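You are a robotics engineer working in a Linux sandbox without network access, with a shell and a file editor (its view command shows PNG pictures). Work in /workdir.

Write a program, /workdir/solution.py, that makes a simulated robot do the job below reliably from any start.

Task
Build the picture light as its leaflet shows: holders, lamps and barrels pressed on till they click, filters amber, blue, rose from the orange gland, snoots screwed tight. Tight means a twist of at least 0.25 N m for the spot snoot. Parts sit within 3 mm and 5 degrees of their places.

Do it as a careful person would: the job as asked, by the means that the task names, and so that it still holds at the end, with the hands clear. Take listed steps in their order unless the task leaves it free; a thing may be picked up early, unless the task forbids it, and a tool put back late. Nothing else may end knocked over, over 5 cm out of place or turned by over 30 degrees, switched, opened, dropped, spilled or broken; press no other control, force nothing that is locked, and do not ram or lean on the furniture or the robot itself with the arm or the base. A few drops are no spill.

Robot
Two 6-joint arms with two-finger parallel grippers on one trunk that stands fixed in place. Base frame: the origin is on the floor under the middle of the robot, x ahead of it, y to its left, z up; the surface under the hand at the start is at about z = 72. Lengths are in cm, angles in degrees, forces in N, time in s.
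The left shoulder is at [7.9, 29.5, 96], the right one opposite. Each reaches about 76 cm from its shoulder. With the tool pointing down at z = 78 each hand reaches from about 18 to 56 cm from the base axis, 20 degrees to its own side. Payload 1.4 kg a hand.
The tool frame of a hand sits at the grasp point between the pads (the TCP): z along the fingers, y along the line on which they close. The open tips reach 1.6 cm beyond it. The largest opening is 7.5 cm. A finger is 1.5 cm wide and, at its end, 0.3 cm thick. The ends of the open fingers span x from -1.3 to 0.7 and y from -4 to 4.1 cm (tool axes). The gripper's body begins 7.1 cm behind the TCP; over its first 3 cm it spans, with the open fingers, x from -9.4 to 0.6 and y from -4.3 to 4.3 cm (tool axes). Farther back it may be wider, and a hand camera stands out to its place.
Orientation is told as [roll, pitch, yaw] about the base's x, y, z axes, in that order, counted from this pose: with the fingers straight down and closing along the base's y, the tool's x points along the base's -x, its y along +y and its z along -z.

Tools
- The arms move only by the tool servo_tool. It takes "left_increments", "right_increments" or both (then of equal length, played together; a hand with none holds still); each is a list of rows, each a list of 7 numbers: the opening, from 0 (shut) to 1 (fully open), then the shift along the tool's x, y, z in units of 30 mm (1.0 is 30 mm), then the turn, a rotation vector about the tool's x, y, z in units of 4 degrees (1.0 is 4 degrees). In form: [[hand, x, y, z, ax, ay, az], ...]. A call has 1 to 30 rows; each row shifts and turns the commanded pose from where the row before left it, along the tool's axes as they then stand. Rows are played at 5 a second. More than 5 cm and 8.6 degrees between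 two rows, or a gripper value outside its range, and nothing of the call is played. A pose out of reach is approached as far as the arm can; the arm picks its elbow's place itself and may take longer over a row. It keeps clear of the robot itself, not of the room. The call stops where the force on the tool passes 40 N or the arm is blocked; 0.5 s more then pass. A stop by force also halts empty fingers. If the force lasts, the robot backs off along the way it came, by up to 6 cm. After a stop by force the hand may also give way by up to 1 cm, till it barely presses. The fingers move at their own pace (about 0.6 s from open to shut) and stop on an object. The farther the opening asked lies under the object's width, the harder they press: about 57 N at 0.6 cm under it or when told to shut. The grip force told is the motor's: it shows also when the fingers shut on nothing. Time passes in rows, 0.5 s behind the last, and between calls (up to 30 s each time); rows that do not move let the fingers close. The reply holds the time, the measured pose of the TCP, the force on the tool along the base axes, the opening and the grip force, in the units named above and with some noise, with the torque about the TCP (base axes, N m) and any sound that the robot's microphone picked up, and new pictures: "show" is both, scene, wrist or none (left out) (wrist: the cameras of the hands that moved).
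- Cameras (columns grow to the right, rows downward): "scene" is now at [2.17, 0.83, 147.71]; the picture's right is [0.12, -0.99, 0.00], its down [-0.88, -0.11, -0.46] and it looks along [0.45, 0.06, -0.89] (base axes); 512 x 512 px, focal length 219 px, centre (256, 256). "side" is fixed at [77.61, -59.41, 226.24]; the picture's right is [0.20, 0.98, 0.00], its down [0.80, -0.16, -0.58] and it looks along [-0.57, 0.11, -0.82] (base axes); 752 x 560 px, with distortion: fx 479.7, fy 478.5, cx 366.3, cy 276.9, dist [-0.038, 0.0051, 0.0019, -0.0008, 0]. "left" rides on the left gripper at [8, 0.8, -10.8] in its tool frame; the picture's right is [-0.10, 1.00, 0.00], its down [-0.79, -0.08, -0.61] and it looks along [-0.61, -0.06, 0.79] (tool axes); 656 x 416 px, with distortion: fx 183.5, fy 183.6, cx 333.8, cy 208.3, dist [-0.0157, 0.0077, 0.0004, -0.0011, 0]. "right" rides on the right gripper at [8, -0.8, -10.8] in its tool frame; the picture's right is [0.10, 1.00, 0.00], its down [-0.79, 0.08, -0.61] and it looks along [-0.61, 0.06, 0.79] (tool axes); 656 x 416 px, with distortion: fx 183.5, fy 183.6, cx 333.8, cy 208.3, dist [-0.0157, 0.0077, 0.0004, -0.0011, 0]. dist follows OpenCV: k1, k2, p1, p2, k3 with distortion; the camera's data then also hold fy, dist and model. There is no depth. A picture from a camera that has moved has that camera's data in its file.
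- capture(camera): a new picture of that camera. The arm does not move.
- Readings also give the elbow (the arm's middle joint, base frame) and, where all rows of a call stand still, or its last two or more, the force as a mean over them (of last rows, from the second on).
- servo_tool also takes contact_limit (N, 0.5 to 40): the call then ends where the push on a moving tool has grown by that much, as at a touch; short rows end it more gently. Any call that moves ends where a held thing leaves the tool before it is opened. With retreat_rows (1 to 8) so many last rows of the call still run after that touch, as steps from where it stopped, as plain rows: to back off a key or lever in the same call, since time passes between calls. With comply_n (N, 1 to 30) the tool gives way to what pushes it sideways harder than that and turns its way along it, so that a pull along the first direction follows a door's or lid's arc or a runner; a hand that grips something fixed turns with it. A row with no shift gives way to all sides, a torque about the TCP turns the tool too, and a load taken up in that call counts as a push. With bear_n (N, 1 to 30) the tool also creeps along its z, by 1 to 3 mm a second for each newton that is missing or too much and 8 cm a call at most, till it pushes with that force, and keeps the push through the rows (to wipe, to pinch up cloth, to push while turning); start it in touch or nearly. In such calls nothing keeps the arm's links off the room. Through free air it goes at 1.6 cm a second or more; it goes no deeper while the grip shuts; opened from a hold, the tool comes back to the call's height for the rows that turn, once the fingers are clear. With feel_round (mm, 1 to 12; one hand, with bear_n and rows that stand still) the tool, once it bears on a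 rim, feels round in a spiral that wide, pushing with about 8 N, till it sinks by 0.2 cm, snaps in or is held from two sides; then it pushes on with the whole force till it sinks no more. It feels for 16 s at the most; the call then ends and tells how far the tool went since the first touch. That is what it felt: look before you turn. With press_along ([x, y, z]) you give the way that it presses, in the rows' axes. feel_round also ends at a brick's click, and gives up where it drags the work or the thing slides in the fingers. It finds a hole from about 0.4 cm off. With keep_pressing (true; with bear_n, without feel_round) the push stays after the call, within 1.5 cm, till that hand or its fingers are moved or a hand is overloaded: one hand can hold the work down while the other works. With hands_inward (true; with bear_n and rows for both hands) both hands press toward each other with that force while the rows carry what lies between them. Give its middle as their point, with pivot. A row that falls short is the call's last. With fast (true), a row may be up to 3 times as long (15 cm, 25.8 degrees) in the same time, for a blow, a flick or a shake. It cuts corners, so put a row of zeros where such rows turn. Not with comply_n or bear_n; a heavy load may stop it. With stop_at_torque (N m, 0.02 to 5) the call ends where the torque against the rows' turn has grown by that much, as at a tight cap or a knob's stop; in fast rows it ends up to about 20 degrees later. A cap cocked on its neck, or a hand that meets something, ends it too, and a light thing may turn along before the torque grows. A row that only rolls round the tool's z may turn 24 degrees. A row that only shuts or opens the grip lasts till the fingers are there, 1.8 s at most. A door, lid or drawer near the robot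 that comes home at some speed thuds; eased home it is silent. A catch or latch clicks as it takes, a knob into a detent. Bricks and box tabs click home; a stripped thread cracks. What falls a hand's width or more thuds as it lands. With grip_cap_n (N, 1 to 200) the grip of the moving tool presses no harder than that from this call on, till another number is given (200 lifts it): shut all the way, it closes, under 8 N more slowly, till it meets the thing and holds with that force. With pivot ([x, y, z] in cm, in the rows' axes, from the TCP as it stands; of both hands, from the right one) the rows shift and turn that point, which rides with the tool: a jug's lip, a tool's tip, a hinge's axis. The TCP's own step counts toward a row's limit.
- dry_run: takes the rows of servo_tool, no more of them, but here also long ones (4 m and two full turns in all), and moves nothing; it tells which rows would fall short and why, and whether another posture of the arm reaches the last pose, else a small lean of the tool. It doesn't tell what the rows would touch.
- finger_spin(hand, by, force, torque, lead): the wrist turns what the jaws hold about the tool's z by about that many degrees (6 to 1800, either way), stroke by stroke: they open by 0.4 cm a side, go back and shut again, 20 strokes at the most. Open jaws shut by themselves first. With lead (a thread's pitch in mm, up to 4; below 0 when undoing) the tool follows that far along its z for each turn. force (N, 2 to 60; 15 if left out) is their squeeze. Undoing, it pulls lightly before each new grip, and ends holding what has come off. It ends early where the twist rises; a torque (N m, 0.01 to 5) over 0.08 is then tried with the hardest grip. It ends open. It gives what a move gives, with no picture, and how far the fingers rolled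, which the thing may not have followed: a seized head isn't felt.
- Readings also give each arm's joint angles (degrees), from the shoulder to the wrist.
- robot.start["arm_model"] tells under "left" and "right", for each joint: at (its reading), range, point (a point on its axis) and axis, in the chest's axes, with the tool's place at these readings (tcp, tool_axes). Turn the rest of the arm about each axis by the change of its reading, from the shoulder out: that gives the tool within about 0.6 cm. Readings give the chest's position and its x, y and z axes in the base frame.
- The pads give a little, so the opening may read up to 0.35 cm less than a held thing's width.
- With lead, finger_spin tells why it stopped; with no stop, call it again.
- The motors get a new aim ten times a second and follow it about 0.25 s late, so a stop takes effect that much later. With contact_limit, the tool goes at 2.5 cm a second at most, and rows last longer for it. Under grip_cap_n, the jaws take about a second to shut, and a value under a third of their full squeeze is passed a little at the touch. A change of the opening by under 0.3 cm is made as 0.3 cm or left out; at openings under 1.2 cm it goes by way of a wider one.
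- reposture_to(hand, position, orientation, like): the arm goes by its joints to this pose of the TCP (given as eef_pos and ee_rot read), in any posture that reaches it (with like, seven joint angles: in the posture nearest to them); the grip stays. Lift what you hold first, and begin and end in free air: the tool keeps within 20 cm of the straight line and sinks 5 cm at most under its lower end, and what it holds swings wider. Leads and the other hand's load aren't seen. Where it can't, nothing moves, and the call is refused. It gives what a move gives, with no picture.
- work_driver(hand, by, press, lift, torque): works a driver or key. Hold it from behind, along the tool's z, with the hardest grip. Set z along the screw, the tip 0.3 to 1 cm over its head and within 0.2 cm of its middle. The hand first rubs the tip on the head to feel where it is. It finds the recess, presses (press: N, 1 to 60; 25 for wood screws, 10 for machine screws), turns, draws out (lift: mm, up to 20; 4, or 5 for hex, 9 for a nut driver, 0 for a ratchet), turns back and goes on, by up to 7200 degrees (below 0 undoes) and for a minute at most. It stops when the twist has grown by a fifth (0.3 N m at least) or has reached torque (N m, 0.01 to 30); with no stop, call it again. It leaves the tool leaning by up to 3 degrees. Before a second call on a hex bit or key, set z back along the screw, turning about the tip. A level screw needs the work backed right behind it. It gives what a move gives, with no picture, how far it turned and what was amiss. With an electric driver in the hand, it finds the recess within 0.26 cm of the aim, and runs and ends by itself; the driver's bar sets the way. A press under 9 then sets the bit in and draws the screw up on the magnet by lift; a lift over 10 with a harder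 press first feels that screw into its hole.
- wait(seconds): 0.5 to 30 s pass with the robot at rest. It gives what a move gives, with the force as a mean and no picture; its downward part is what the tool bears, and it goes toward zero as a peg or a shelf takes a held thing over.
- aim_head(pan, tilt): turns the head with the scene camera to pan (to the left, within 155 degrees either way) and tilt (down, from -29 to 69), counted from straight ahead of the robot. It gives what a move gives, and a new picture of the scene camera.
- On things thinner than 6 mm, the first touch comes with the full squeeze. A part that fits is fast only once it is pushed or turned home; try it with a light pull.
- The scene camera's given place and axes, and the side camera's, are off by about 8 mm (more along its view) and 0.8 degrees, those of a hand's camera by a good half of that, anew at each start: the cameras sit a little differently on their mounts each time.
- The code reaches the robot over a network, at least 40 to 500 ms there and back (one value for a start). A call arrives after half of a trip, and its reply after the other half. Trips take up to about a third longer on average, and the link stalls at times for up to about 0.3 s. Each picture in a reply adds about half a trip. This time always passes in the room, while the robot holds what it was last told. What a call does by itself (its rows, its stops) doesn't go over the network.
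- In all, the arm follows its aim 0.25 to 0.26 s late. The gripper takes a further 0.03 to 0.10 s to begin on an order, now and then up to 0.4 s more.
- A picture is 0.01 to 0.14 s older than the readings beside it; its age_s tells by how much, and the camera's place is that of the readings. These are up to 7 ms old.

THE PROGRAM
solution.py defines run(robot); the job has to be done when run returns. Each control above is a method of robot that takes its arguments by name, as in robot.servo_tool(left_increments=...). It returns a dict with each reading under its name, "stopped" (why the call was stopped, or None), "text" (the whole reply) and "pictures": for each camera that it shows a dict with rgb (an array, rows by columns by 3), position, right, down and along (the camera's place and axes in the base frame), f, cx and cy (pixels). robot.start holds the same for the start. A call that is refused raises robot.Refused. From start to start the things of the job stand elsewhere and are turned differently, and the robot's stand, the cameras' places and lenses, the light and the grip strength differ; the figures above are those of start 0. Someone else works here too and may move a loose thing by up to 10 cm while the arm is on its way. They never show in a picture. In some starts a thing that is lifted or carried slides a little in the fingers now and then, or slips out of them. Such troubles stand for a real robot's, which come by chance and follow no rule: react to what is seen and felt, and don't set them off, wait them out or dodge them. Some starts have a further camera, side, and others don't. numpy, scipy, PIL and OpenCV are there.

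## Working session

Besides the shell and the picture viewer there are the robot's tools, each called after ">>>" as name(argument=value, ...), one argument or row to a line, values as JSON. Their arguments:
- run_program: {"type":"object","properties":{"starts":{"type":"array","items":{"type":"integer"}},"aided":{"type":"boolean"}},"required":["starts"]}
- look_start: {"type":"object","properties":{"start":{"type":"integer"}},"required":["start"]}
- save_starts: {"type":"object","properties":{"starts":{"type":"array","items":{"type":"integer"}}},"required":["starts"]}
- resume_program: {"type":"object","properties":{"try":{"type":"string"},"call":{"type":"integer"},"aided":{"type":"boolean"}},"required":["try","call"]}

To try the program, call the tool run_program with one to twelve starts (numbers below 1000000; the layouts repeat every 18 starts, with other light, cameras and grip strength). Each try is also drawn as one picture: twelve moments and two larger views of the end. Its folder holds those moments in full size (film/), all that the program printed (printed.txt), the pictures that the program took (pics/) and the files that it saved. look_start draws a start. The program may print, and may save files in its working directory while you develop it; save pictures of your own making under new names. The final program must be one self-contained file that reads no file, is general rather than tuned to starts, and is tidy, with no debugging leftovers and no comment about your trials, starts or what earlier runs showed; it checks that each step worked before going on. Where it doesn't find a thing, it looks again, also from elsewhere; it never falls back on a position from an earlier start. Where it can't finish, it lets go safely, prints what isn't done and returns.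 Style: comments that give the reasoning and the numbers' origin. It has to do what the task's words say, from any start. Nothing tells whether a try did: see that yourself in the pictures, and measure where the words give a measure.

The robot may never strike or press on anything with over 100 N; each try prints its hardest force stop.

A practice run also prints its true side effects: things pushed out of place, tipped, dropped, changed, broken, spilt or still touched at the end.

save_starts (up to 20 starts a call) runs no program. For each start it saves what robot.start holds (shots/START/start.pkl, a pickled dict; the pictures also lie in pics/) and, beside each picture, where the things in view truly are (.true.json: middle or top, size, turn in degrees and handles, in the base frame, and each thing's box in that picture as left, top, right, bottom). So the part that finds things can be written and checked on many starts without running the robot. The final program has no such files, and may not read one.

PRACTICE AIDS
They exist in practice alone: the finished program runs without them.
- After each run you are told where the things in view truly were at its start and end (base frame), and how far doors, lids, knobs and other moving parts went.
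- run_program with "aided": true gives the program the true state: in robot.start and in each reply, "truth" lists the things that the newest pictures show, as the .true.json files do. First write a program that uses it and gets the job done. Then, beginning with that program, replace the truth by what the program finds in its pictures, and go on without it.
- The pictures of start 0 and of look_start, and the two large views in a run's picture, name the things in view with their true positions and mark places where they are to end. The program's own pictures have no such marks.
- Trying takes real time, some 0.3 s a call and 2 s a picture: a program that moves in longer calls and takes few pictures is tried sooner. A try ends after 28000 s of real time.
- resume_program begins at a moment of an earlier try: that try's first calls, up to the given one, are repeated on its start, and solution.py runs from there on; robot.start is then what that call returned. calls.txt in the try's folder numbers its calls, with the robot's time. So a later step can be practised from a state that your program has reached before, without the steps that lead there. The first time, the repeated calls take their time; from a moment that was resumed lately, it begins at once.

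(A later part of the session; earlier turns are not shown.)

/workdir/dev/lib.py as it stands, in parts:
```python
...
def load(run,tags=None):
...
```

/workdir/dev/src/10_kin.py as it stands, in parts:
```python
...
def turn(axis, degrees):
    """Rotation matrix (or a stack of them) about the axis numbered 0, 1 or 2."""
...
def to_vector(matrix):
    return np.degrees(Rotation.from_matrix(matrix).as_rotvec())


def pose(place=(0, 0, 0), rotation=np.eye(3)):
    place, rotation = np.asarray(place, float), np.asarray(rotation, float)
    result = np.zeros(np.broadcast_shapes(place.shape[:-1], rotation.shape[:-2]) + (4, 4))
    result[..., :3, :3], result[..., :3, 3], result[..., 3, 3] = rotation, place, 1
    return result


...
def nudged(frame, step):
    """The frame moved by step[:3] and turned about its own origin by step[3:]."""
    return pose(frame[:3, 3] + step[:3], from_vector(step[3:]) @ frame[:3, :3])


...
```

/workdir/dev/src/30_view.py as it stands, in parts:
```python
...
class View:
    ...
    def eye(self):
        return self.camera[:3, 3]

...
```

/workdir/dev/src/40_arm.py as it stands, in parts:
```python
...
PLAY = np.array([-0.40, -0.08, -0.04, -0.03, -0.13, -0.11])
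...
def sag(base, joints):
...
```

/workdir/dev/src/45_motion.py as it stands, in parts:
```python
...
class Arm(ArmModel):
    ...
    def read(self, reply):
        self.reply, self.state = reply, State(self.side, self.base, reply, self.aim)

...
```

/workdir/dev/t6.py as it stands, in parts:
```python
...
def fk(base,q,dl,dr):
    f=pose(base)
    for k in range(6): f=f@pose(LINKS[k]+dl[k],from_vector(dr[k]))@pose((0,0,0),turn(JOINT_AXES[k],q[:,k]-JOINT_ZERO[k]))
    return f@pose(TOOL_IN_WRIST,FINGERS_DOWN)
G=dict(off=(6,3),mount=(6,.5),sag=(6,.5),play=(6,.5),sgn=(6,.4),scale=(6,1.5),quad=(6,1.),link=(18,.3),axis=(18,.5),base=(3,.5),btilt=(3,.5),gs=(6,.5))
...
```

View /workdir/start0/pics/000_side.png

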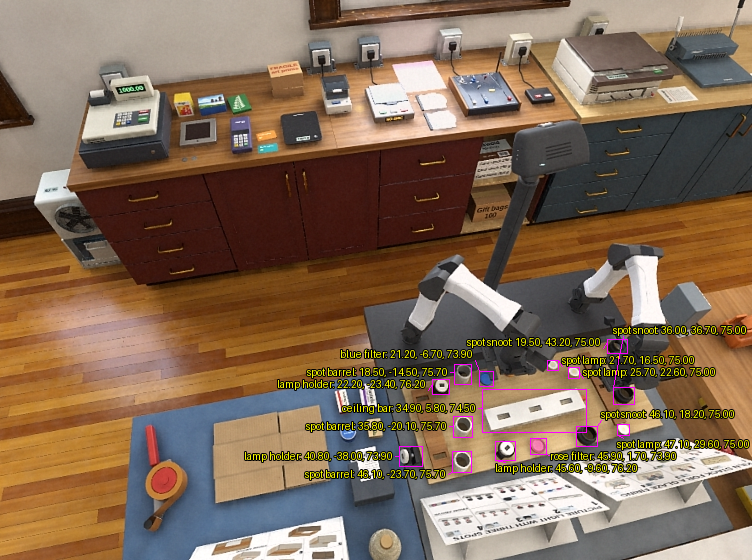

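```bash
cd /workdir; for d in runs/011_start*; do echo $d; cat $d/out.txt | cut -c1-420; done; cat dev/t4.py dev/t5.py dev/t6.py dev/t7.py
```

```text
runs/011_start27
True [ -0.85  -2.69   1.95  -2.32  -1.     3.29  -0.07   0.23   0.07  -0.31  -0.44  -0.09   0.52  -2.47   2.36  -1.12  -2.85  -0.23  -0.82   0.19   0.12  -0.19  -0.63  -0.01  54.22  -0.06 -92.28  52.29
   0.08 -92.46]
[0.79 0.83 0.62 0.78 0.68 0.85 0.8  0.77 0.69 0.88 0.9  0.68 0.83 0.88 0.83 0.79 0.88 0.9  0.91 0.68 0.88 0.86] [ -1.06  -2.29   1.17  -1.96  -0.9    3.22  -0.18   0.43   0.14  -0.18  -0.39  -0.12   0.07  -2.2    1.76  -0.72  -2.65  -0.14  -0.89   0.16   0.24  -0.17  -0.63  -0.01  54.52  -0.26 -92.72  52.39
  -0.08 -92.59]
   | 31 capture taken
   | 34 capture taken
   | 37 capture taken
runs/011_start28
True [  1.86  -0.8    0.2   -0.14  -1.39  -4.17   0.38  -0.38  -0.21   0.02  -0.14   0.13   1.05  -2.09   1.07  -2.86   0.52  -2.97   0.22   0.42   0.1    0.05  -0.38   0.    39.4    7.74 -88.37  37.3
   7.6  -88.43]
[0.8  0.56 0.63 0.76 0.92 0.64 0.73 0.72 0.85 0.9  0.84 0.56 0.86 0.81 0.84 0.86 0.81 0.72 0.85 0.61 0.8  0.91] [  2.16  -1.62   0.42   0.71  -1.63  -4.     0.35  -0.29   0.21  -0.09  -0.32   0.12   1.51  -1.54   0.41  -2.67   0.54  -2.98   0.26   0.46   0.03   0.07  -0.38  -0.    39.23   8.11 -87.94  37.11
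   7.94 -87.87]
   | 31 capture taken
   | 34 capture taken
   | 37 capture taken
runs/011_start29
True [  0.84  -1.16   0.92   2.39  -2.82   3.36   0.14  -0.14  -0.22   0.06   0.21  -0.05  -0.08  -1.85   2.05   1.66  -0.67   0.4    0.16   0.15  -0.2   -0.01   0.11  -0.03  42.21  -3.6  -88.35  39.32
  -2.02 -89.17]
[0.83 0.56 0.66 0.78 0.86 0.76 0.78 0.23 0.74 0.86 0.77 0.62 0.84 0.81 0.55 0.55 0.85 0.85 0.86 0.75 0.85 0.73] [  1.36  -1.33   0.52   3.11  -2.87   3.32   0.17   0.03   0.1    0.16   0.09  -0.07   0.48  -1.17   0.36   2.93  -0.75   0.21   0.14   0.2    0.18  -0.06  -0.14  -0.03  42.44  -3.13 -87.9   39.44
  -1.67 -88.74]
   | 31 capture taken
   | 34 capture taken
   | 37 capture taken
runs/011_start30
True [ -0.39  -0.63  -1.12  -1.19  -1.64   0.93  -0.21   0.31   0.44  -0.4   -0.21  -0.06  -1.13  -2.3    1.43  -1.56   0.72  -1.95   0.37  -0.01  -0.2    0.21  -0.35   0.04  45.36  -0.66 -89.61  43.21
  -0.61 -89.57]
[0.82 0.81 0.78 0.74 0.84 0.83 0.79 0.82 0.81 0.86 0.79 0.31 0.84 0.85 0.37 0.9  0.87 0.86 0.79 0.65 0.91 0.79] [ -0.14  -1.2   -0.28  -1.62  -1.67   1.14  -0.16   0.31   0.44  -0.4   -0.34  -0.06  -0.89  -2.16   1.44  -1.96   0.85  -1.78   0.23   0.03  -0.3    0.38  -0.17   0.03  45.41  -0.42 -89.13  43.27
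  -0.36 -89.07]
   | 31 capture taken
   | 34 capture taken
   | 37 capture taken
runs/011_start31
True [ -2.44  -2.27   1.94  -3.62   0.5   -1.5    0.19  -0.51  -0.18  -0.12  -0.5    0.1   -0.88  -2.47   2.59   0.09  -2.25  -0.89   0.16  -0.07   0.31   0.4   -0.21   0.03  37.66  -5.42 -94.65  35.58
  -5.12 -94.64]
[0.7  0.69 0.28 0.83 0.87 0.53 0.72 0.69 0.77 0.88 0.79 0.55 0.81 0.65 0.74 0.72 0.85 0.74 0.81 0.74 0.72 0.84] [ -2.5   -1.37   0.04  -2.45   0.56  -1.94   0.15  -0.23   0.     0.16  -0.38   0.07  -1.31  -1.51   1.37   0.65  -2.53  -1.11   0.46  -0.06   0.33   0.14  -0.42   0.03  37.97  -5.5  -95.25  35.86
  -5.19 -95.2 ]
   | 31 capture taken
   | 34 capture taken
   | 37 capture taken
runs/011_start32
True [ -0.83  -1.44  -0.55  -1.96  -1.95  -0.55   0.42   0.2   -0.26   0.    -0.19  -0.01  -1.55  -1.58   0.56  -0.46   1.14  -0.51   1.03   0.17  -1.05   0.35  -0.52  -0.02  45.6   -0.95 -89.92  43.45
  -0.9  -89.91]
[0.9  0.82 0.73 0.72 0.9  0.85 0.64 0.81 0.83 0.85 0.83 0.48 0.87 0.84 0.39 0.87 0.87 0.62 0.36 0.74 0.82 0.68] [ -0.76  -1.27  -0.57  -2.23  -2.    -0.58   0.41   0.19  -0.35  -0.03  -0.12  -0.01  -1.52  -1.75   1.19  -1.27   1.19  -0.57   0.85   0.21  -1.24   0.51  -0.31  -0.02  45.72  -0.93 -89.84  43.6
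  -0.9  -89.87]
   | 31 capture taken
   | 34 capture taken
   | 37 capture taken
runs/011_start33
True [ -0.35  -1.88   1.84   0.32   1.69   0.37  -0.3   -0.5    0.11  -0.29  -0.41   0.06   0.93  -2.23   2.5   -1.32  -1.28  -1.74   0.4    0.07   0.02  -0.16  -0.84   0.02  34.5   -2.6  -90.93  32.47
  -2.43 -91.05]
[0.64 0.84 0.27 0.81 0.94 0.35 0.46 0.76 0.83 0.88 0.79 0.68 0.82 0.54 0.67 0.66 0.76 0.88 0.9  0.65 0.68 0.83] [ -0.42  -1.56   1.12   0.78   1.8    0.34  -0.41  -0.39   0.23  -0.1   -0.31   0.04   0.88  -1.23   1.42  -0.92  -1.47  -1.86   0.35   0.06  -0.14  -0.31  -0.66   0.02  34.72  -2.63 -91.09  32.63
  -2.51 -91.09]
   | 31 capture taken
   | 34 capture taken
   | 37 capture taken
runs/011_start34
True [  1.18  -1.16   0.83   0.61   0.01  -0.43   0.3   -0.03   0.51  -0.26   0.07   0.01   0.89  -1.39   0.38  -0.58  -0.15  -0.71   0.29   0.05  -0.53  -0.02   0.28   0.01  40.08   5.78 -90.85  37.93
   5.63 -90.83]
[0.8  0.62 0.66 0.78 0.96 0.78 0.73 0.33 0.83 0.9  0.8  0.69 0.92 0.79 0.77 0.89 0.83 0.81 0.87 0.69 0.87 0.84] [  1.29  -1.72   0.98   1.28  -0.16  -0.19   0.4   -0.03   0.82  -0.39  -0.28   0.01   1.32  -1.56   0.96  -1.08  -0.17  -0.86   0.14   0.11  -0.67  -0.03   0.39   0.    39.87   5.99 -90.52  37.7
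   5.96 -90.52]
   | 31 capture taken
   | 34 capture taken
   | 37 capture taken
runs/011_start35
True [  1.99  -0.65   0.84   1.13  -1.97  -0.01   0.35   0.03  -0.44  -0.68   0.18  -0.     1.32  -1.51   0.56  -0.2   -0.74   2.32  -0.56   0.43   0.04  -0.25  -0.06  -0.1   44.96  10.38 -89.    42.87
  10.22 -89.03]
[0.73 0.66 0.82 0.66 0.82 0.84 0.87 0.61 0.71 0.82 0.85 0.84 0.85 0.83 0.9  0.68 0.8  0.74 0.81 0.63 0.93 0.86] [  2.04  -1.59   0.68   2.74  -1.76   0.71   0.24   0.23  -0.06  -0.45   0.17  -0.04   1.95  -1.56   0.84  -0.59  -0.82   2.29  -0.61   0.43  -0.09  -0.28  -0.05  -0.1   44.66  10.82 -88.38  42.51
  10.64 -88.34]
   | 31 capture taken
   | 34 capture taken
   | 37 capture taken
exec(open('/workdir/dev/lib.py').read())
for run in sys.argv[1:]:
    log,C,V=loadcal(run)
    for v in V: v.c0=v.camera.copy();v.d=np.zeros(6)
    rel=np.zeros(3);b0=C.numbers[27:].copy()
    for reach in (12,9,7,5,4,3,2,2,1.5):
        E=[]
        for v in V:
            for it in range(1):
                e=(Edges(v,C.bar,[C.board],reach,4),Edges(v,C.board,[C.bar],reach,5))
                f=lambda d:np.concatenate([a.misses(t.frame,nudged(v.c0,d)) for a,t in zip(e,(C.bar,C.board))])
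                v.d,v.cov=robust_step(f,v.d,np.array([1,1,1,1.5,1.5,1.5]),max(reach/2.5,.7),np.zeros(6));v.camera=nudged(v.c0,v.d);v.r=f(v.d);v.n=e[0].shown+e[1].shown;v.e=e
        if reach<=7:
            def g(x): return np.concatenate([np.concatenate([a.misses(t,nudged(v.c0,x[3+6*k:9+6*k])) for a,t in zip(v.e,(C.bar.frame,flat_pose(b0+x[:3])))]) for k,v in enumerate(V)]) 
            if reach in(7,4,2):
                x,_=robust_step(g,np.r_[rel,np.concatenate([v.d for v in V])],np.r_[3,3,3,np.tile([1,1,1,1.5,1.5,1.5],len(V))],max(reach/2.5,.7),np.zeros(3+6*len(V)));rel=x[:3];C.board.frame=flat_pose(b0+rel)
                for k,v in enumerate(V): v.d=x[3+6*k:9+6*k];v.camera=nudged(v.c0,v.d)
    print(run,(inverse(C.board.frame)@C.bar.frame)[:2,3],(b0+rel)[2]-C.numbers[26],np.array([int(10*(abs(v.r)<1).sum()/max(v.n,1)) for v in V]),np.median(abs(np.concatenate([v.r for v in V]))).round(2))
    pickle.dump(dict(views=[(v.arm.side,v.state,v.camera,v.cov,(abs(v.r)<1).sum()/max(v.n,1),v.i) for v in V],bar=C.bar.frame,board=C.board.frame),open(run+'/free.pkl','wb'))
    if len(sys.argv)==2:
        for v in V: v.hand=Thing('hand',v.camera@inverse(v.arm.mount()),v.hand.solids)
        sheet([overlay(V[int(k)],[C.bar,C.board],scale=2,crop=(80,0,576,260)) for k in (0,4,9,11,17,22)],2)
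exec(open('/workdir/dev/lib.py').read())
D=[]
for run in sorted(glob.glob('runs/010_start*')):
    if run.endswith('19'):continue
    d=pickle.load(open(run+'/free.pkl','rb'));log=pickle.load(open(run+'/log.pkl','rb'));d['arms']={s:ArmModel(s,log[0]['rep']) for s in('left','right')}
    t=[t for t in log[0]['rep']['truth'] if t['name']=='ceiling bar'][0];d['truth']=t;d['run']=run
    d['views']=[v for v in d['views'] if np.sqrt(np.trace(v[3][:3,:3]))<.35 and v[4]>.6]
    D.append(d);del log
pickle.dump([{k:(v if k!='arms' else {s:(a.base,a.given_mount) for s,a in v.items()}) for k,v in d.items() if k!='views'}|{'views':[(v[0],v[1].joints,v[1].lag,v[2],v[3],v[5]) for v in d['views']]} for d in D],open('dev/free_all.pkl','wb'))
exec(open('/workdir/dev/lib.py').read())
D=pickle.load(open('dev/free_all.pkl','rb'));SAG0=SAG.copy();SAG=np.ones(6)
def fk(base,q,dl,dr):
    f=pose(base)
    for k in range(6): f=f@pose(LINKS[k]+dl[k],from_vector(dr[k]))@pose((0,0,0),turn(JOINT_AXES[k],q[:,k]-JOINT_ZERO[k]))
    return f@pose(TOOL_IN_WRIST,FINGERS_DOWN)
G=dict(off=(6,3),mount=(6,.5),sag=(6,.5),play=(6,.5),sgn=(6,.4),scale=(6,1.5),quad=(6,1.),link=(18,.3),axis=(18,.5),base=(3,.5),btilt=(3,.5),gs=(6,.5))
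def fit(d,groups,verbose=False):
    S={}
    for s in('left','right'):
        v=[v for v in d['views'] if v[0]==s];q=np.array([a[1] for a in v]);base=d['arms'][s][0]
        S[s]=dict(q=q,lag=np.array([a[2] for a in v]),cam=np.array([a[3] for a in v]),tau=np.array([sag(base,a) for a in q]),W=np.array([np.linalg.inv(np.linalg.cholesky(a[4]*.3+np.diag([.02]*3+[.03]*3)**2)) for a in v]),i=[a[5] for a in v])
    n=sum(G[g][0] for g in groups);sp=np.concatenate([np.full(*G[g]) for g in groups]*2+[[10,10,10]])
    def res(x,raw=False):
        out=[];W=pose([x[-3],x[-2],0],turn(2,x[-1]))
        for j,s in enumerate(S):
            p={g:np.zeros(G[g][0]) for g in G};o=j*n
            for g in groups: p[g]=x[o:o+G[g][0]];o+=G[g][0]
            a=S[s];dq=np.radians(a['q']-[0,30,90,50,0,0])
            q=a['q']+p['off']+(SAG0+p['sag'])*a['tau']+(PLAY+p['play'])*np.clip(a['lag'],-1,1)+p['sgn']*np.sign(a['lag'])+p['scale']*dq+p['quad']*dq**2+p['gs']*np.tanh(a['tau']/.1)
            dl=p['link'].reshape(6,3).copy();dl[0]+=p['base'];dr=p['axis'].reshape(6,3).copy();dr[0]+=p['btilt']
            c=W@fk(d['arms'][s][0],q,dl,dr)@nudged(d['arms'][s][1],p['mount'])
            r=np.c_[c[:,:3,3]-a['cam'][:,:3,3],to_vector(c[:,:3,:3]@np.swapaxes(a['cam'][:,:3,:3],1,2))]
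            out.append(r if raw else (a['W']@r[...,None]).ravel())
        return out if raw else np.r_[np.concatenate(out),x/sp]
    x=np.zeros(2*n+3)
    for it in range(4):
        r=res(x);J=np.stack([res(x+e)-r for e in 1e-4*np.eye(len(x))],1)/1e-4;x=x-np.linalg.lstsq(J,r,rcond=None)[0]
    r=res(x);raw=np.concatenate(res(x,True));B=inverse(pose([x[-3],x[-2],0],turn(2,x[-1])))@d['bar']@pose([-.9,0,0])
    ev=(r**2).sum()+np.linalg.slogdet((J*sp).T@(J*sp))[1]
    if verbose:
        print(d['run'],len(raw),'ev %.0f'%ev,raw.std(0),'bar err',B[:2,3]-d['truth']['centre'][:2],round(heading(B[:3,0])-d['truth']['yaw'],1))
        for j in range(2):
            o=j*n;t=''
            for g in groups:
                if g not in('link','axis','mount'): t+=f' {g} {x[o:o+G[g][0]]}'
                o+=G[g][0]
            print('   ',t)
    return ev
if __name__=='__main__' and len(sys.argv)==1:
  for extra in [[]]+[[g] for g in G if g not in('off','mount')]:
    print(extra,np.array([fit(d,['off','mount']+extra) for d in D]).astype(int))
elif len(sys.argv)>1:
  for d in D: fit(d,['off','mount']+sys.argv[1].split(','),True)
import sys;sys.argv=['x'];__name__='x'
exec(open('/workdir/dev/t6.py').read())
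cur=['off','mount','play','axis']
for extra in [[]]+[[g] for g in G if g not in cur]:
    print(extra,np.array([fit(d,cur+extra) for d in D]).astype(int))
```

```bash
cd /workdir; time (python3 dev/t4.py runs/011_start{27,28,29,30} & python3 dev/t4.py runs/011_start{31,32,33,34,35}; wait); sed -i "s#runs/010_start\*#runs/011_start*#" dev/t5.py; python3 dev/t5.py; time python3 dev/t6.py; python3 dev/t6.py sag | head -40
```

```text
runs/011_start27 [0.09 2.05] 0.01564879136137165 [7 8 8 7 8 7 8 7 9 8 9 8 8 8 8 8 8 9 8 8 9 8] 0.19
runs/011_start28 [-0.    2.07] -0.039643292928587925 [8 7 8 9 9 7 7 7 9 9 8 9 9 8 8 8 8 9 9 8 8 9] 0.2
runs/011_start29 [1.55 2.84] -0.833643662873925 [8 8 6 8 8 8 7 9 8 9 8 8 8 8 8 7 8 9 8 8 8 8] 0.2
runs/011_start30 [0.1  2.09] 0.02630927453438403 [7 8 8 8 8 8 8 8 8 9 8 8 9 8 8 8 8 9 8 7 8 8] 0.2
runs/011_start31 [0.03 2.06] 0.01581600568405861 [8 7 6 8 8 8 8 9 8 9 8 8 9 7 8 8 9 8 8 7 8 8] 0.19
runs/011_start32 [0.06 2.08] 0.015326995598798021 [8 8 7 8 9 8 7 8 8 9 9 8 9 8 8 8 9 9 9 8 9 8] 0.2
runs/011_start33 [0.07 2.05] 0.0058169920144024445 [8 8 7 8 9 7 7 9 8 8 7 8 8 6 7 7 7 9 9 6 8 8] 0.18
runs/011_start34 [0.03 2.09] 0.003429310751101866 [8 8 8 9 9 8 7 7 8 9 8 9 9 8 8 8 9 9 9 7 9 8] 0.19
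runs/011_start35 [0.04 2.07] 0.02935225331464153 [7 8 9 8 8 7 8 6 7 9 9 8 8 8 8 8 8 9 9 8 9 8] 0.21
[] [2218 1984 1628 1518 1846 1687 1531 1627 1705]
['sag'] [2012 1780 1418 1434 1648 1529 1209 1503 1482]
['play'] [2036 1941 1539 1394 1781 1581 1384 1558 1550]
['sgn'] [2000 1942 1545 1413 1724 1554 1276 1541 1500]
['scale'] [2035 1744 1359 1344 1502 1427 1139 1445 1387]
['quad'] [1978 1889 1550 1466 1696 1561 1331 1567 1618]
['link'] [1822 1530 1322 1286 1106 1433  939 1264 1232]
['axis'] [1613 1336 1194 1179 1198 1280 1083  894 1238]
['base'] [2127 1749 1373 1409 1217 1557  995 1360 1395]
['btilt'] [1943 1505 1345 1272 1412 1384 1234 1056 1392]
['gs'] [2091 1834 1428 1439 1689 1543 1299 1527 1528]
runs/011_start27 22 ev 2012 [0.23 0.24 0.2  0.24 0.19 0.26] bar err [ 0.09 -0.97] -0.5
     off [-0.92 -1.84  2.84 -1.34 -0.72  3.25] sag [-0.   -0.03 -0.47  0.84  0.58 -0.  ]
     off [ 0.35 -1.3   1.02 -0.25 -2.83 -0.26] sag [ 0.   -0.05 -0.02  0.34  0.11  0.  ]
runs/011_start28 22 ev 1780 [0.07 0.18 0.09 0.24 0.16 0.1 ] bar err [-0.1   0.98] 1.9
     off [ 1.68 -0.83  1.1   0.91 -1.15 -3.71] sag [ 0.   -0.06 -0.26  0.96  1.34 -0.  ]
     off [ 1.45 -1.36  0.18 -2.71  0.47 -3.12] sag [-0.   -0.04  0.07 -0.08  1.27  0.  ]
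runs/011_start29 22 ev 1418 [0.09 0.13 0.1  0.21 0.15 0.11] bar err [-1.5  -0.17] -0.1
     off [ 0.88 -1.38  1.16  3.13 -2.63  3.52] sag [-0.   -0.03 -0.13  0.58  1.09 -0.  ]
     off [ 0.52 -1.16 -0.89  3.16 -0.97  0.08] sag [ 0.   -0.06  0.24  0.17  2.25 -0.  ]
runs/011_start30 22 ev 1435 [0.07 0.11 0.13 0.17 0.13 0.11] bar err [ 0.61 -0.55] -0.2
     off [-0.29 -0.56 -0.54 -1.41 -1.52  1.06] sag [ 0.   -0.05 -0.04  0.04  0.83  0.  ]
     off [-0.67 -1.84  0.66 -1.79  0.46 -1.99] sag [ 0.   -0.02  0.09  0.1   1.39 -0.  ]
runs/011_start31 22 ev 1649 [0.13 0.12 0.08 0.18 0.14 0.11] bar err [-0.16 -0.98] -1.6
     off [-2.08 -1.07  0.84 -2.83  0.4  -1.7 ] sag [-0.   -0.05 -0.07  0.17  1.55 -0.  ]
     off [-0.64 -0.43  0.86  0.77 -2.62 -1.09] sag [-0.   -0.09 -0.03  0.47  0.74  0.  ]
runs/011_start32 22 ev 1529 [0.11 0.1  0.15 0.19 0.16 0.12] bar err [ 0.61 -0.98] -1.0
     off [-0.92 -0.76  0.2  -2.24 -1.88 -0.58] sag [-0.   -0.05 -0.18  0.13  1.34 -0.  ]
     off [-1.37 -1.55  0.69 -0.81  0.9  -0.71] sag [-0.   -0.04  0.02  0.24  1.75 -0.  ]
runs/011_start33 22 ev 1209 [0.1  0.1  0.07 0.15 0.17 0.1 ] bar err [-0.64  0.39] 0.3
     off [-0.19 -0.65  1.68  0.64  1.68  0.54] sag [ 0.   -0.08 -0.13  0.44  1.03 -0.  ]
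     off [ 1.23 -0.52 -0.26  0.42 -1.54 -1.81] sag [-0.   -0.09  0.09  0.47  1.56  0.  ]
runs/011_start34 22 ev 1503 [0.08 0.13 0.08 0.23 0.13 0.13] bar err [-0.57  0.54] 1.0
     off [ 0.62 -0.9   1.19  1.07  0.08  0.04] sag [-0.   -0.06 -0.11  0.46  1.21  0.  ]
     off [ 1.14 -1.    1.21 -1.38 -0.45 -0.99] sag [ 0.   -0.05 -0.02  0.06  0.16  0.  ]
runs/011_start35 22 ev 1482 [0.09 0.13 0.15 0.16 0.15 0.14] bar err [-0.95  0.6 ] 1.2
     off [ 1.55 -0.8  -0.54  2.45 -1.62  0.62] sag [ 0.   -0.07  0.19  0.06  2.42  0.  ]
     off [ 1.77 -0.62 -0.11 -0.26 -0.95  1.98] sag [-0.   -0.06  0.06 -0.04  0.13  0.  ]
real	0m21.556s
user	0m39.253s
sys	0m0.338s

real	0m9.763s
user	0m12.332s
sys	0m0.039s
```

```bash
cd /workdir; cat > dev/t15.py <<'E'
import sys;_a=sys.argv;sys.argv=['x'];__name__='x'
exec(open('/workdir/dev/t6.py').read())
G['gs']=(6,.5);G['sag']=(6,1.5);G['mshare']=(6,.5);G['oshare']=(6,2.)
def prep(d):
    S={}
    for s in('left','right'):
        v=[v for v in d['views'] if v[0]==s];q=np.array([a[1] for a in v]);base=d['arms'][s][0]
        S[s]=dict(q=q,lag=np.array([a[2] for a in v]),cam=np.array([a[3] for a in v]),tau=np.array([sag(base,a) for a in q]),W=np.array([np.linalg.inv(np.linalg.cholesky(a[4]*.3+np.diag([.02]*3+[.03]*3)**2)) for a in v]),i=[a[5] for a in v])
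    return S
for d in D:d['S']=prep(d)
def unpack(groups,x):
    p={g:np.zeros(G[g][0]) for g in G};o=0
    for g in groups: p[g]=x[o:o+G[g][0]];o+=G[g][0]
    return p
def res(d,own,shared,x,y,raw=False):
    n=sum(G[g][0] for g in own);out=[];W=pose([x[-3],x[-2],0],turn(2,x[-1]));ps=unpack(shared,y)
    for j,s in enumerate(d['S']):
        p=unpack(own,x[j*n:]);p={g:p[g]+ps[g] for g in G};a=d['S'][s];dq=np.radians(a['q']-[0,30,90,50,0,0])
        q=a['q']+p['off']+(SAG0+p['sag'])*a['tau']+(PLAY+p['play'])*np.clip(a['lag'],-1,1)+p['sgn']*np.sign(a['lag'])+p['scale']*dq+p['quad']*dq**2+p['gs']*np.tanh(a['tau']/.1)
        dl=p['link'].reshape(6,3).copy();dl[0]+=p['base'];dr=p['axis'].reshape(6,3).copy();dr[0]+=p['btilt']
        c=W@fk(d['arms'][s][0],q,dl,dr)@nudged(d['arms'][s][1],p['mount'])
        r=np.c_[c[:,:3,3]-a['cam'][:,:3,3],to_vector(c[:,:3,:3]@np.swapaxes(a['cam'][:,:3,:3],1,2))]
        out.append(r if raw else (a['W']@r[...,None]).ravel())
    return np.concatenate(out)
def gfit(own,shared,verbose=False):
    sp=np.concatenate([np.full(*G[g]) for g in own]*2+[[10,10,10]]);ss=np.concatenate([np.full(*G[g]) for g in shared]+[[]])
    X=[np.zeros(len(sp)) for d in D];y=np.zeros(len(ss));n=len(sp)
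    for it in range(3):
        N=n*len(D)+len(ss);H=np.eye(N);b=np.zeros(N);S=np.r_[np.tile(sp,len(D)),ss];b+=np.r_[np.concatenate(X),y]/S;chi=(b**2).sum()
        for k,d in enumerate(D):
            r=res(d,own,shared,X[k],y);w=1/np.sqrt(1+(r/6)**2);chi+=(36*np.log(1+(r/6)**2)).sum()
            J=np.stack([res(d,own,shared,X[k]+e,y)-r for e in 1e-4*np.eye(n)]+[res(d,own,shared,X[k],y+e)-r for e in 1e-4*np.eye(len(y))],1)/1e-4
            ix=np.r_[k*n:(k+1)*n,n*len(D):N];J=J*S[ix]*w[:,None];H[np.ix_(ix,ix)]+=J.T@J;b[ix]+=J.T@(r*w)
        st=-np.linalg.solve(H,b)*S
        for k in range(len(D)):X[k]=X[k]+st[k*n:(k+1)*n]
        y=y+st[n*len(D):]
    raw=np.concatenate([res(d,own,shared,X[k],y,True) for k,d in enumerate(D)])
    print(own[2:],shared,'ev %.0f'%(chi+np.linalg.slogdet(H)[1]),raw.std(0),flush=True)
    if verbose:
        p=unpack(shared,y)
        for g in shared: print('   ',g,p[g])
        m=(n-3)//2;A=np.array([x[:2*m].reshape(2,m) for x in X]).reshape(-1,m);pm=unpack(own,A.mean(0));pv=unpack(own,A.std(0))
        for g in own: print('   own',g,pm[g],pv[g])
    return X,y
if len(_a)==1:
    for g in G:
        if g not in('off','mount','mshare','oshare'): gfit(['off','mount'],['sag'] if g=='sag' else ['sag',g]);gfit(['off','mount',g],['sag'])
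else:
    gfit(['off','mount']+[g for g in _a[1].split(',') if g],_a[2].split(','),True)
E
time python3 dev/t15.py
```

```text
[] ['sag'] ev 11162 [0.13 0.15 0.13 0.21 0.15 0.14]
['sag'] ['sag'] ev 11256 [0.13 0.15 0.12 0.21 0.16 0.14]
[] ['sag', 'play'] ev 10970 [0.13 0.15 0.12 0.21 0.16 0.14]
['play'] ['sag'] ev 11142 [0.12 0.15 0.12 0.21 0.16 0.13]
[] ['sag', 'sgn'] ev 10935 [0.13 0.15 0.12 0.21 0.16 0.14]
['sgn'] ['sag'] ev 10978 [0.12 0.15 0.12 0.2  0.17 0.13]
[] ['sag', 'scale'] ev 10650 [0.14 0.14 0.13 0.21 0.15 0.14]
['scale'] ['sag'] ev 10600 [0.13 0.14 0.12 0.21 0.15 0.14]
[] ['sag', 'quad'] ev 11047 [0.12 0.14 0.13 0.22 0.16 0.14]
['quad'] ['sag'] ev 10773 [0.12 0.14 0.13 0.21 0.16 0.14]
[] ['sag', 'link'] ev 10683 [0.14 0.14 0.13 0.22 0.16 0.14]
['link'] ['sag'] ev 9274 [0.11 0.13 0.11 0.2  0.15 0.14]
[] ['sag', 'axis'] ev 8751 [0.14 0.13 0.12 0.15 0.18 0.13]
['axis'] ['sag'] ev 7838 [0.13 0.12 0.13 0.14 0.15 0.12]
[] ['sag', 'base'] ev 10949 [0.13 0.15 0.13 0.22 0.16 0.14]
['base'] ['sag'] ev 9902 [0.11 0.14 0.13 0.21 0.16 0.14]
[] ['sag', 'btilt'] ev 8888 [0.14 0.13 0.13 0.15 0.17 0.13]
['btilt'] ['sag'] ev 8374 [0.14 0.14 0.13 0.15 0.17 0.14]
[] ['sag', 'gs'] ev 10781 [0.12 0.15 0.13 0.22 0.15 0.14]
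['gs'] ['sag'] ev 10626 [0.12 0.15 0.12 0.22 0.15 0.14]
real	0m14.480s
user	0m18.312s
sys	0m0.106s
```

```bash
cd /workdir; python3 dev/t15.py "" sag,btilt;python3 dev/t15.py btilt sag,btilt; python3 dev/t15.py btilt,base sag,btilt;python3 dev/t15.py btilt,base,link,axis sag,btilt,gs,play,sgn,scale,link,axis; python3 - <<'E'
import pickle,numpy as np
np.set_printoptions(precision=3,suppress=True,linewidth=200)
for n in (27,28,31):
    log=pickle.load(open(f'runs/011_start{n}/log.pkl','rb'))
    for e in log[::8]:
        if 'chest position' in e['rep']: print(n,e['rep']['chest position'],np.array(e['rep']['chest axes']).ravel())
    print(log[0]['rep']['arm_model']['left'])
E
```

```text
[] ['sag', 'btilt'] ev 8888 [0.14 0.13 0.13 0.15 0.17 0.13]
    sag [ 0.   -0.05 -0.02  0.37  2.4   0.  ]
    btilt [ 0.04 -0.67  0.07]
   own off [ 0.14 -0.5   0.48 -0.31 -0.83 -0.28] [1.07 0.2  0.52 1.65 1.26 1.86]
   own mount [-0.01  0.07  0.23 -0.09 -0.17 -0.01] [0.38 0.25 0.4  0.21 0.25 0.09]
['btilt'] ['sag', 'btilt'] ev 8325 [0.14 0.14 0.13 0.15 0.17 0.14]
    sag [ 0.   -0.05  0.01  0.34  2.44  0.  ]
    btilt [ 0.02 -0.72  0.06]
   own off [ 0.12 -0.35  0.3  -0.32 -0.82 -0.28] [1.07 0.28 0.52 1.66 1.31 1.86]
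   own mount [-0.03  0.07  0.25 -0.1  -0.15 -0.01] [0.39 0.26 0.4  0.2  0.28 0.09]
   own btilt [ 0.   -0.04  0.  ] [0.25 0.2  0.03]
['btilt', 'base'] ['sag', 'btilt'] ev 7291 [0.12 0.13 0.13 0.14 0.16 0.13]
    sag [ 0.   -0.04 -0.08  0.19  2.23  0.  ]
    btilt [ 0.02 -0.67  0.06]
   own off [ 0.12 -0.81  0.28  0.48 -0.82 -0.28] [0.94 0.25 0.48 1.88 1.31 1.86]
   own mount [-0.01  0.08  0.02 -0.09 -0.17 -0.01] [0.38 0.24 0.4  0.23 0.28 0.08]
   own btilt [ 0.   -0.04  0.  ] [0.12 0.2  0.03]
   own base [-0.   -0.   -0.59] [0.05 0.22 0.24]
['btilt', 'base', 'link', 'axis'] ['sag', 'btilt', 'gs', 'play', 'sgn', 'scale', 'link', 'axis'] ev 6680 [0.1  0.11 0.11 0.13 0.14 0.11]
    sag [ 0.   -0.05 -0.12  0.59  2.41  0.  ]
    btilt [ 0.01 -0.31  0.02]
    gs [ 0.    0.01  0.08 -0.03  0.22  0.  ]
    play [ 0.25 -0.11 -0.03 -0.03  0.09 -0.05]
    sgn [-0.06  0.1   0.02 -0.01 -0.04  0.05]
    scale [-0.07 -0.11  0.09  0.51  0.6  -0.05]
    link [-0.   -0.   -0.03 -0.06  0.01 -0.03 -0.05  0.   -0.08 -0.09  0.   -0.12  0.04  0.    0.02  0.04  0.02 -0.02]
    axis [ 0.01 -0.31  0.02 -0.06  0.01  0.02  0.02  0.08  0.05 -0.04 -0.03  0.05 -0.19 -0.01 -0.11 -0.19 -0.15 -0.06]
   own off [ 0.04  0.02  0.16 -0.06 -0.38 -0.13] [0.95 0.28 0.69 1.66 1.3  1.81]
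   own mount [ 0.02  0.08  0.   -0.1  -0.17 -0.01] [0.37 0.25 0.4  0.22 0.29 0.08]
   own btilt [ 0.   -0.02  0.  ] [0.07 0.1  0.03]
   own base [-0. -0. -0.] [0.05 0.15 0.14]
   own link [-0.   -0.   -0.   -0.    0.   -0.   -0.    0.   -0.   -0.01  0.   -0.01  0.    0.    0.    0.    0.   -0.  ] [0.02 0.05 0.05 0.27 0.1  0.05 0.02 0.1  0.15 0.16 0.1  0.07 0.06 0.1  0.21 0.06 0.25 0.14]
   own axis [ 0.   -0.02  0.   -0.    0.    0.    0.    0.    0.   -0.   -0.    0.   -0.01 -0.   -0.01 -0.01 -0.01 -0.  ] [0.07 0.1  0.03 0.58 0.01 0.03 0.18 0.02 0.13 0.41 0.05 0.16 0.04 0.05 0.39 0.04 0.34 0.05]
27 [0.03, -0.02, 95.99] [ 1. -0.  0.  0.  1.  0.  0.  0.  1.]
27 [0.03, -0.02, 95.99] [1. 0. 0. 0. 1. 0. 0. 0. 1.]
27 [0.03, -0.02, 95.99] [1. 0. 0. 0. 1. 0. 0. 0. 1.]
27 [0.03, -0.02, 95.99] [1. 0. 0. 0. 1. 0. 0. 0. 1.]
27 [0.03, -0.02, 95.99] [1. 0. 0. 0. 1. 0. 0. 0. 1.]
{'at': [29.17, 12.78, 0.0, 96.14, 70.96, 89.3, 28.96], 'range': [[-148.0, 173.0], [-88.0, 118.0], [0.0, 0.0], [2.0, 175.0], [-88.0, 88.0], [2.0, 178.0], [-118.0, 118.0]], 'point': [[6.0, 30.0, -4.09], [7.75, 29.02, 0.0], [7.75, 29.02, 0.0], [12.84, 26.18, 25.75], [34.78, 13.93, 23.48], [38.24, 12.0, 16.09], [34.78, 13.88, 12.55]], 'axis': [[0.0, 0.0, -1.0], [0.4874, 0.8732, 0.0], [0.0, 0.0, 0.0], [0.4874, 0.8732, 0.0], [0.4874, 0.8732, 0.0], [0.8732, -0.4874, 0.0022], [0.004, 0.0118, 0.9999]], 'slides': [False, False, False, False, False, False, False], 'tcp': [30.33, 13.75, -0.53], 'tool_axes': [[-1.0, 0.0038, 0.004], [0.0037, 0.9999, -0.0118], [-0.004, -0.0118, -0.9999]]}
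28 [-0.0, 0.0, 96.0] [1. 0. 0. 0. 1. 0. 0. 0. 1.]
28 [-0.0, 0.0, 96.0] [1. 0. 0. 0. 1. 0. 0. 0. 1.]
28 [-0.0, 0.0, 96.0] [1. 0. 0. 0. 1. 0. 0. 0. 1.]
28 [-0.0, 0.0, 96.0] [1. 0. 0. 0. 1. 0. 0. 0. 1.]
28 [-0.0, 0.0, 96.0] [1. 0. 0. 0. 1. 0. 0. 0. 1.]
{'at': [25.08, 6.55, 0.0, 87.05, 86.26, 89.37, 24.77], 'range': [[-148.0, 173.0], [-88.0, 118.0], [0.0, 0.0], [2.0, 175.0], [-88.0, 88.0], [2.0, 178.0], [-118.0, 118.0]], 'point': [[6.0, 30.0, -4.09], [7.81, 29.15, 0.0], [7.81, 29.15, 0.0], [10.54, 27.87, 26.23], [33.03, 17.35, 30.68], [36.62, 15.67, 23.29], [33.04, 17.31, 19.75]], 'axis': [[0.0, 0.0, -1.0], [0.4238, 0.9057, 0.0], [0.0, 0.0, 0.0], [0.4238, 0.9057, 0.0], [0.4238, 0.9057, 0.0], [0.9057, -0.4238, 0.0025], [0.0024, 0.011, 0.9999]], 'slides': [False, False, False, False, False, False, False], 'tcp': [28.6, 17.19, 6.66], 'tool_axes': [[-1.0, 0.0054, 0.0023], [0.0054, 0.9999, -0.011], [-0.0024, -0.011, -0.9999]]}
31 [0.0, 0.0, 96.02] [ 1. -0.  0.  0.  1.  0.  0.  0.  1.]
31 [0.0, 0.0, 96.02] [1. 0. 0. 0. 1. 0. 0. 0. 1.]
31 [0.0, 0.0, 96.02] [1. 0. 0. 0. 1. 0. 0. 0. 1.]
31 [0.0, 0.0, 96.02] [1. 0. 0. 0. 1. 0. 0. 0. 1.]
31 [0.0, 0.0, 96.02] [1. 0. 0. 0. 1. 0. 0. 0. 1.]
{'at': [42.15, 12.78, 0.0, 89.14, 77.79, 90.19, 41.47], 'range': [[-148.0, 173.0], [-88.0, 118.0], [0.0, 0.0], [2.0, 175.0], [-88.0, 88.0], [2.0, 178.0], [-118.0, 118.0]], 'point': [[6.0, 30.0, -4.09], [7.48, 28.66, 0.0], [7.48, 28.66, 0.0], [11.81, 24.74, 25.75], [30.5, 7.82, 26.56], [33.46, 5.14, 19.18], [30.55, 7.79, 15.63]], 'axis': [[0.0, 0.0, -1.0], [0.6711, 0.7414, 0.0], [0.0, 0.0, 0.0], [0.6711, 0.7414, 0.0], [0.6711, 0.7414, 0.0], [0.7413, -0.6711, 0.0052], [-0.0061, 0.001, 1.0]], 'slides': [False, False, False, False, False, False, False], 'tcp': [26.23, 7.83, 2.5], 'tool_axes': [[-0.9999, 0.0119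, -0.0061], [0.0119, 0.9999, -0.0009], [0.0061, -0.001, -1.0]]}
```

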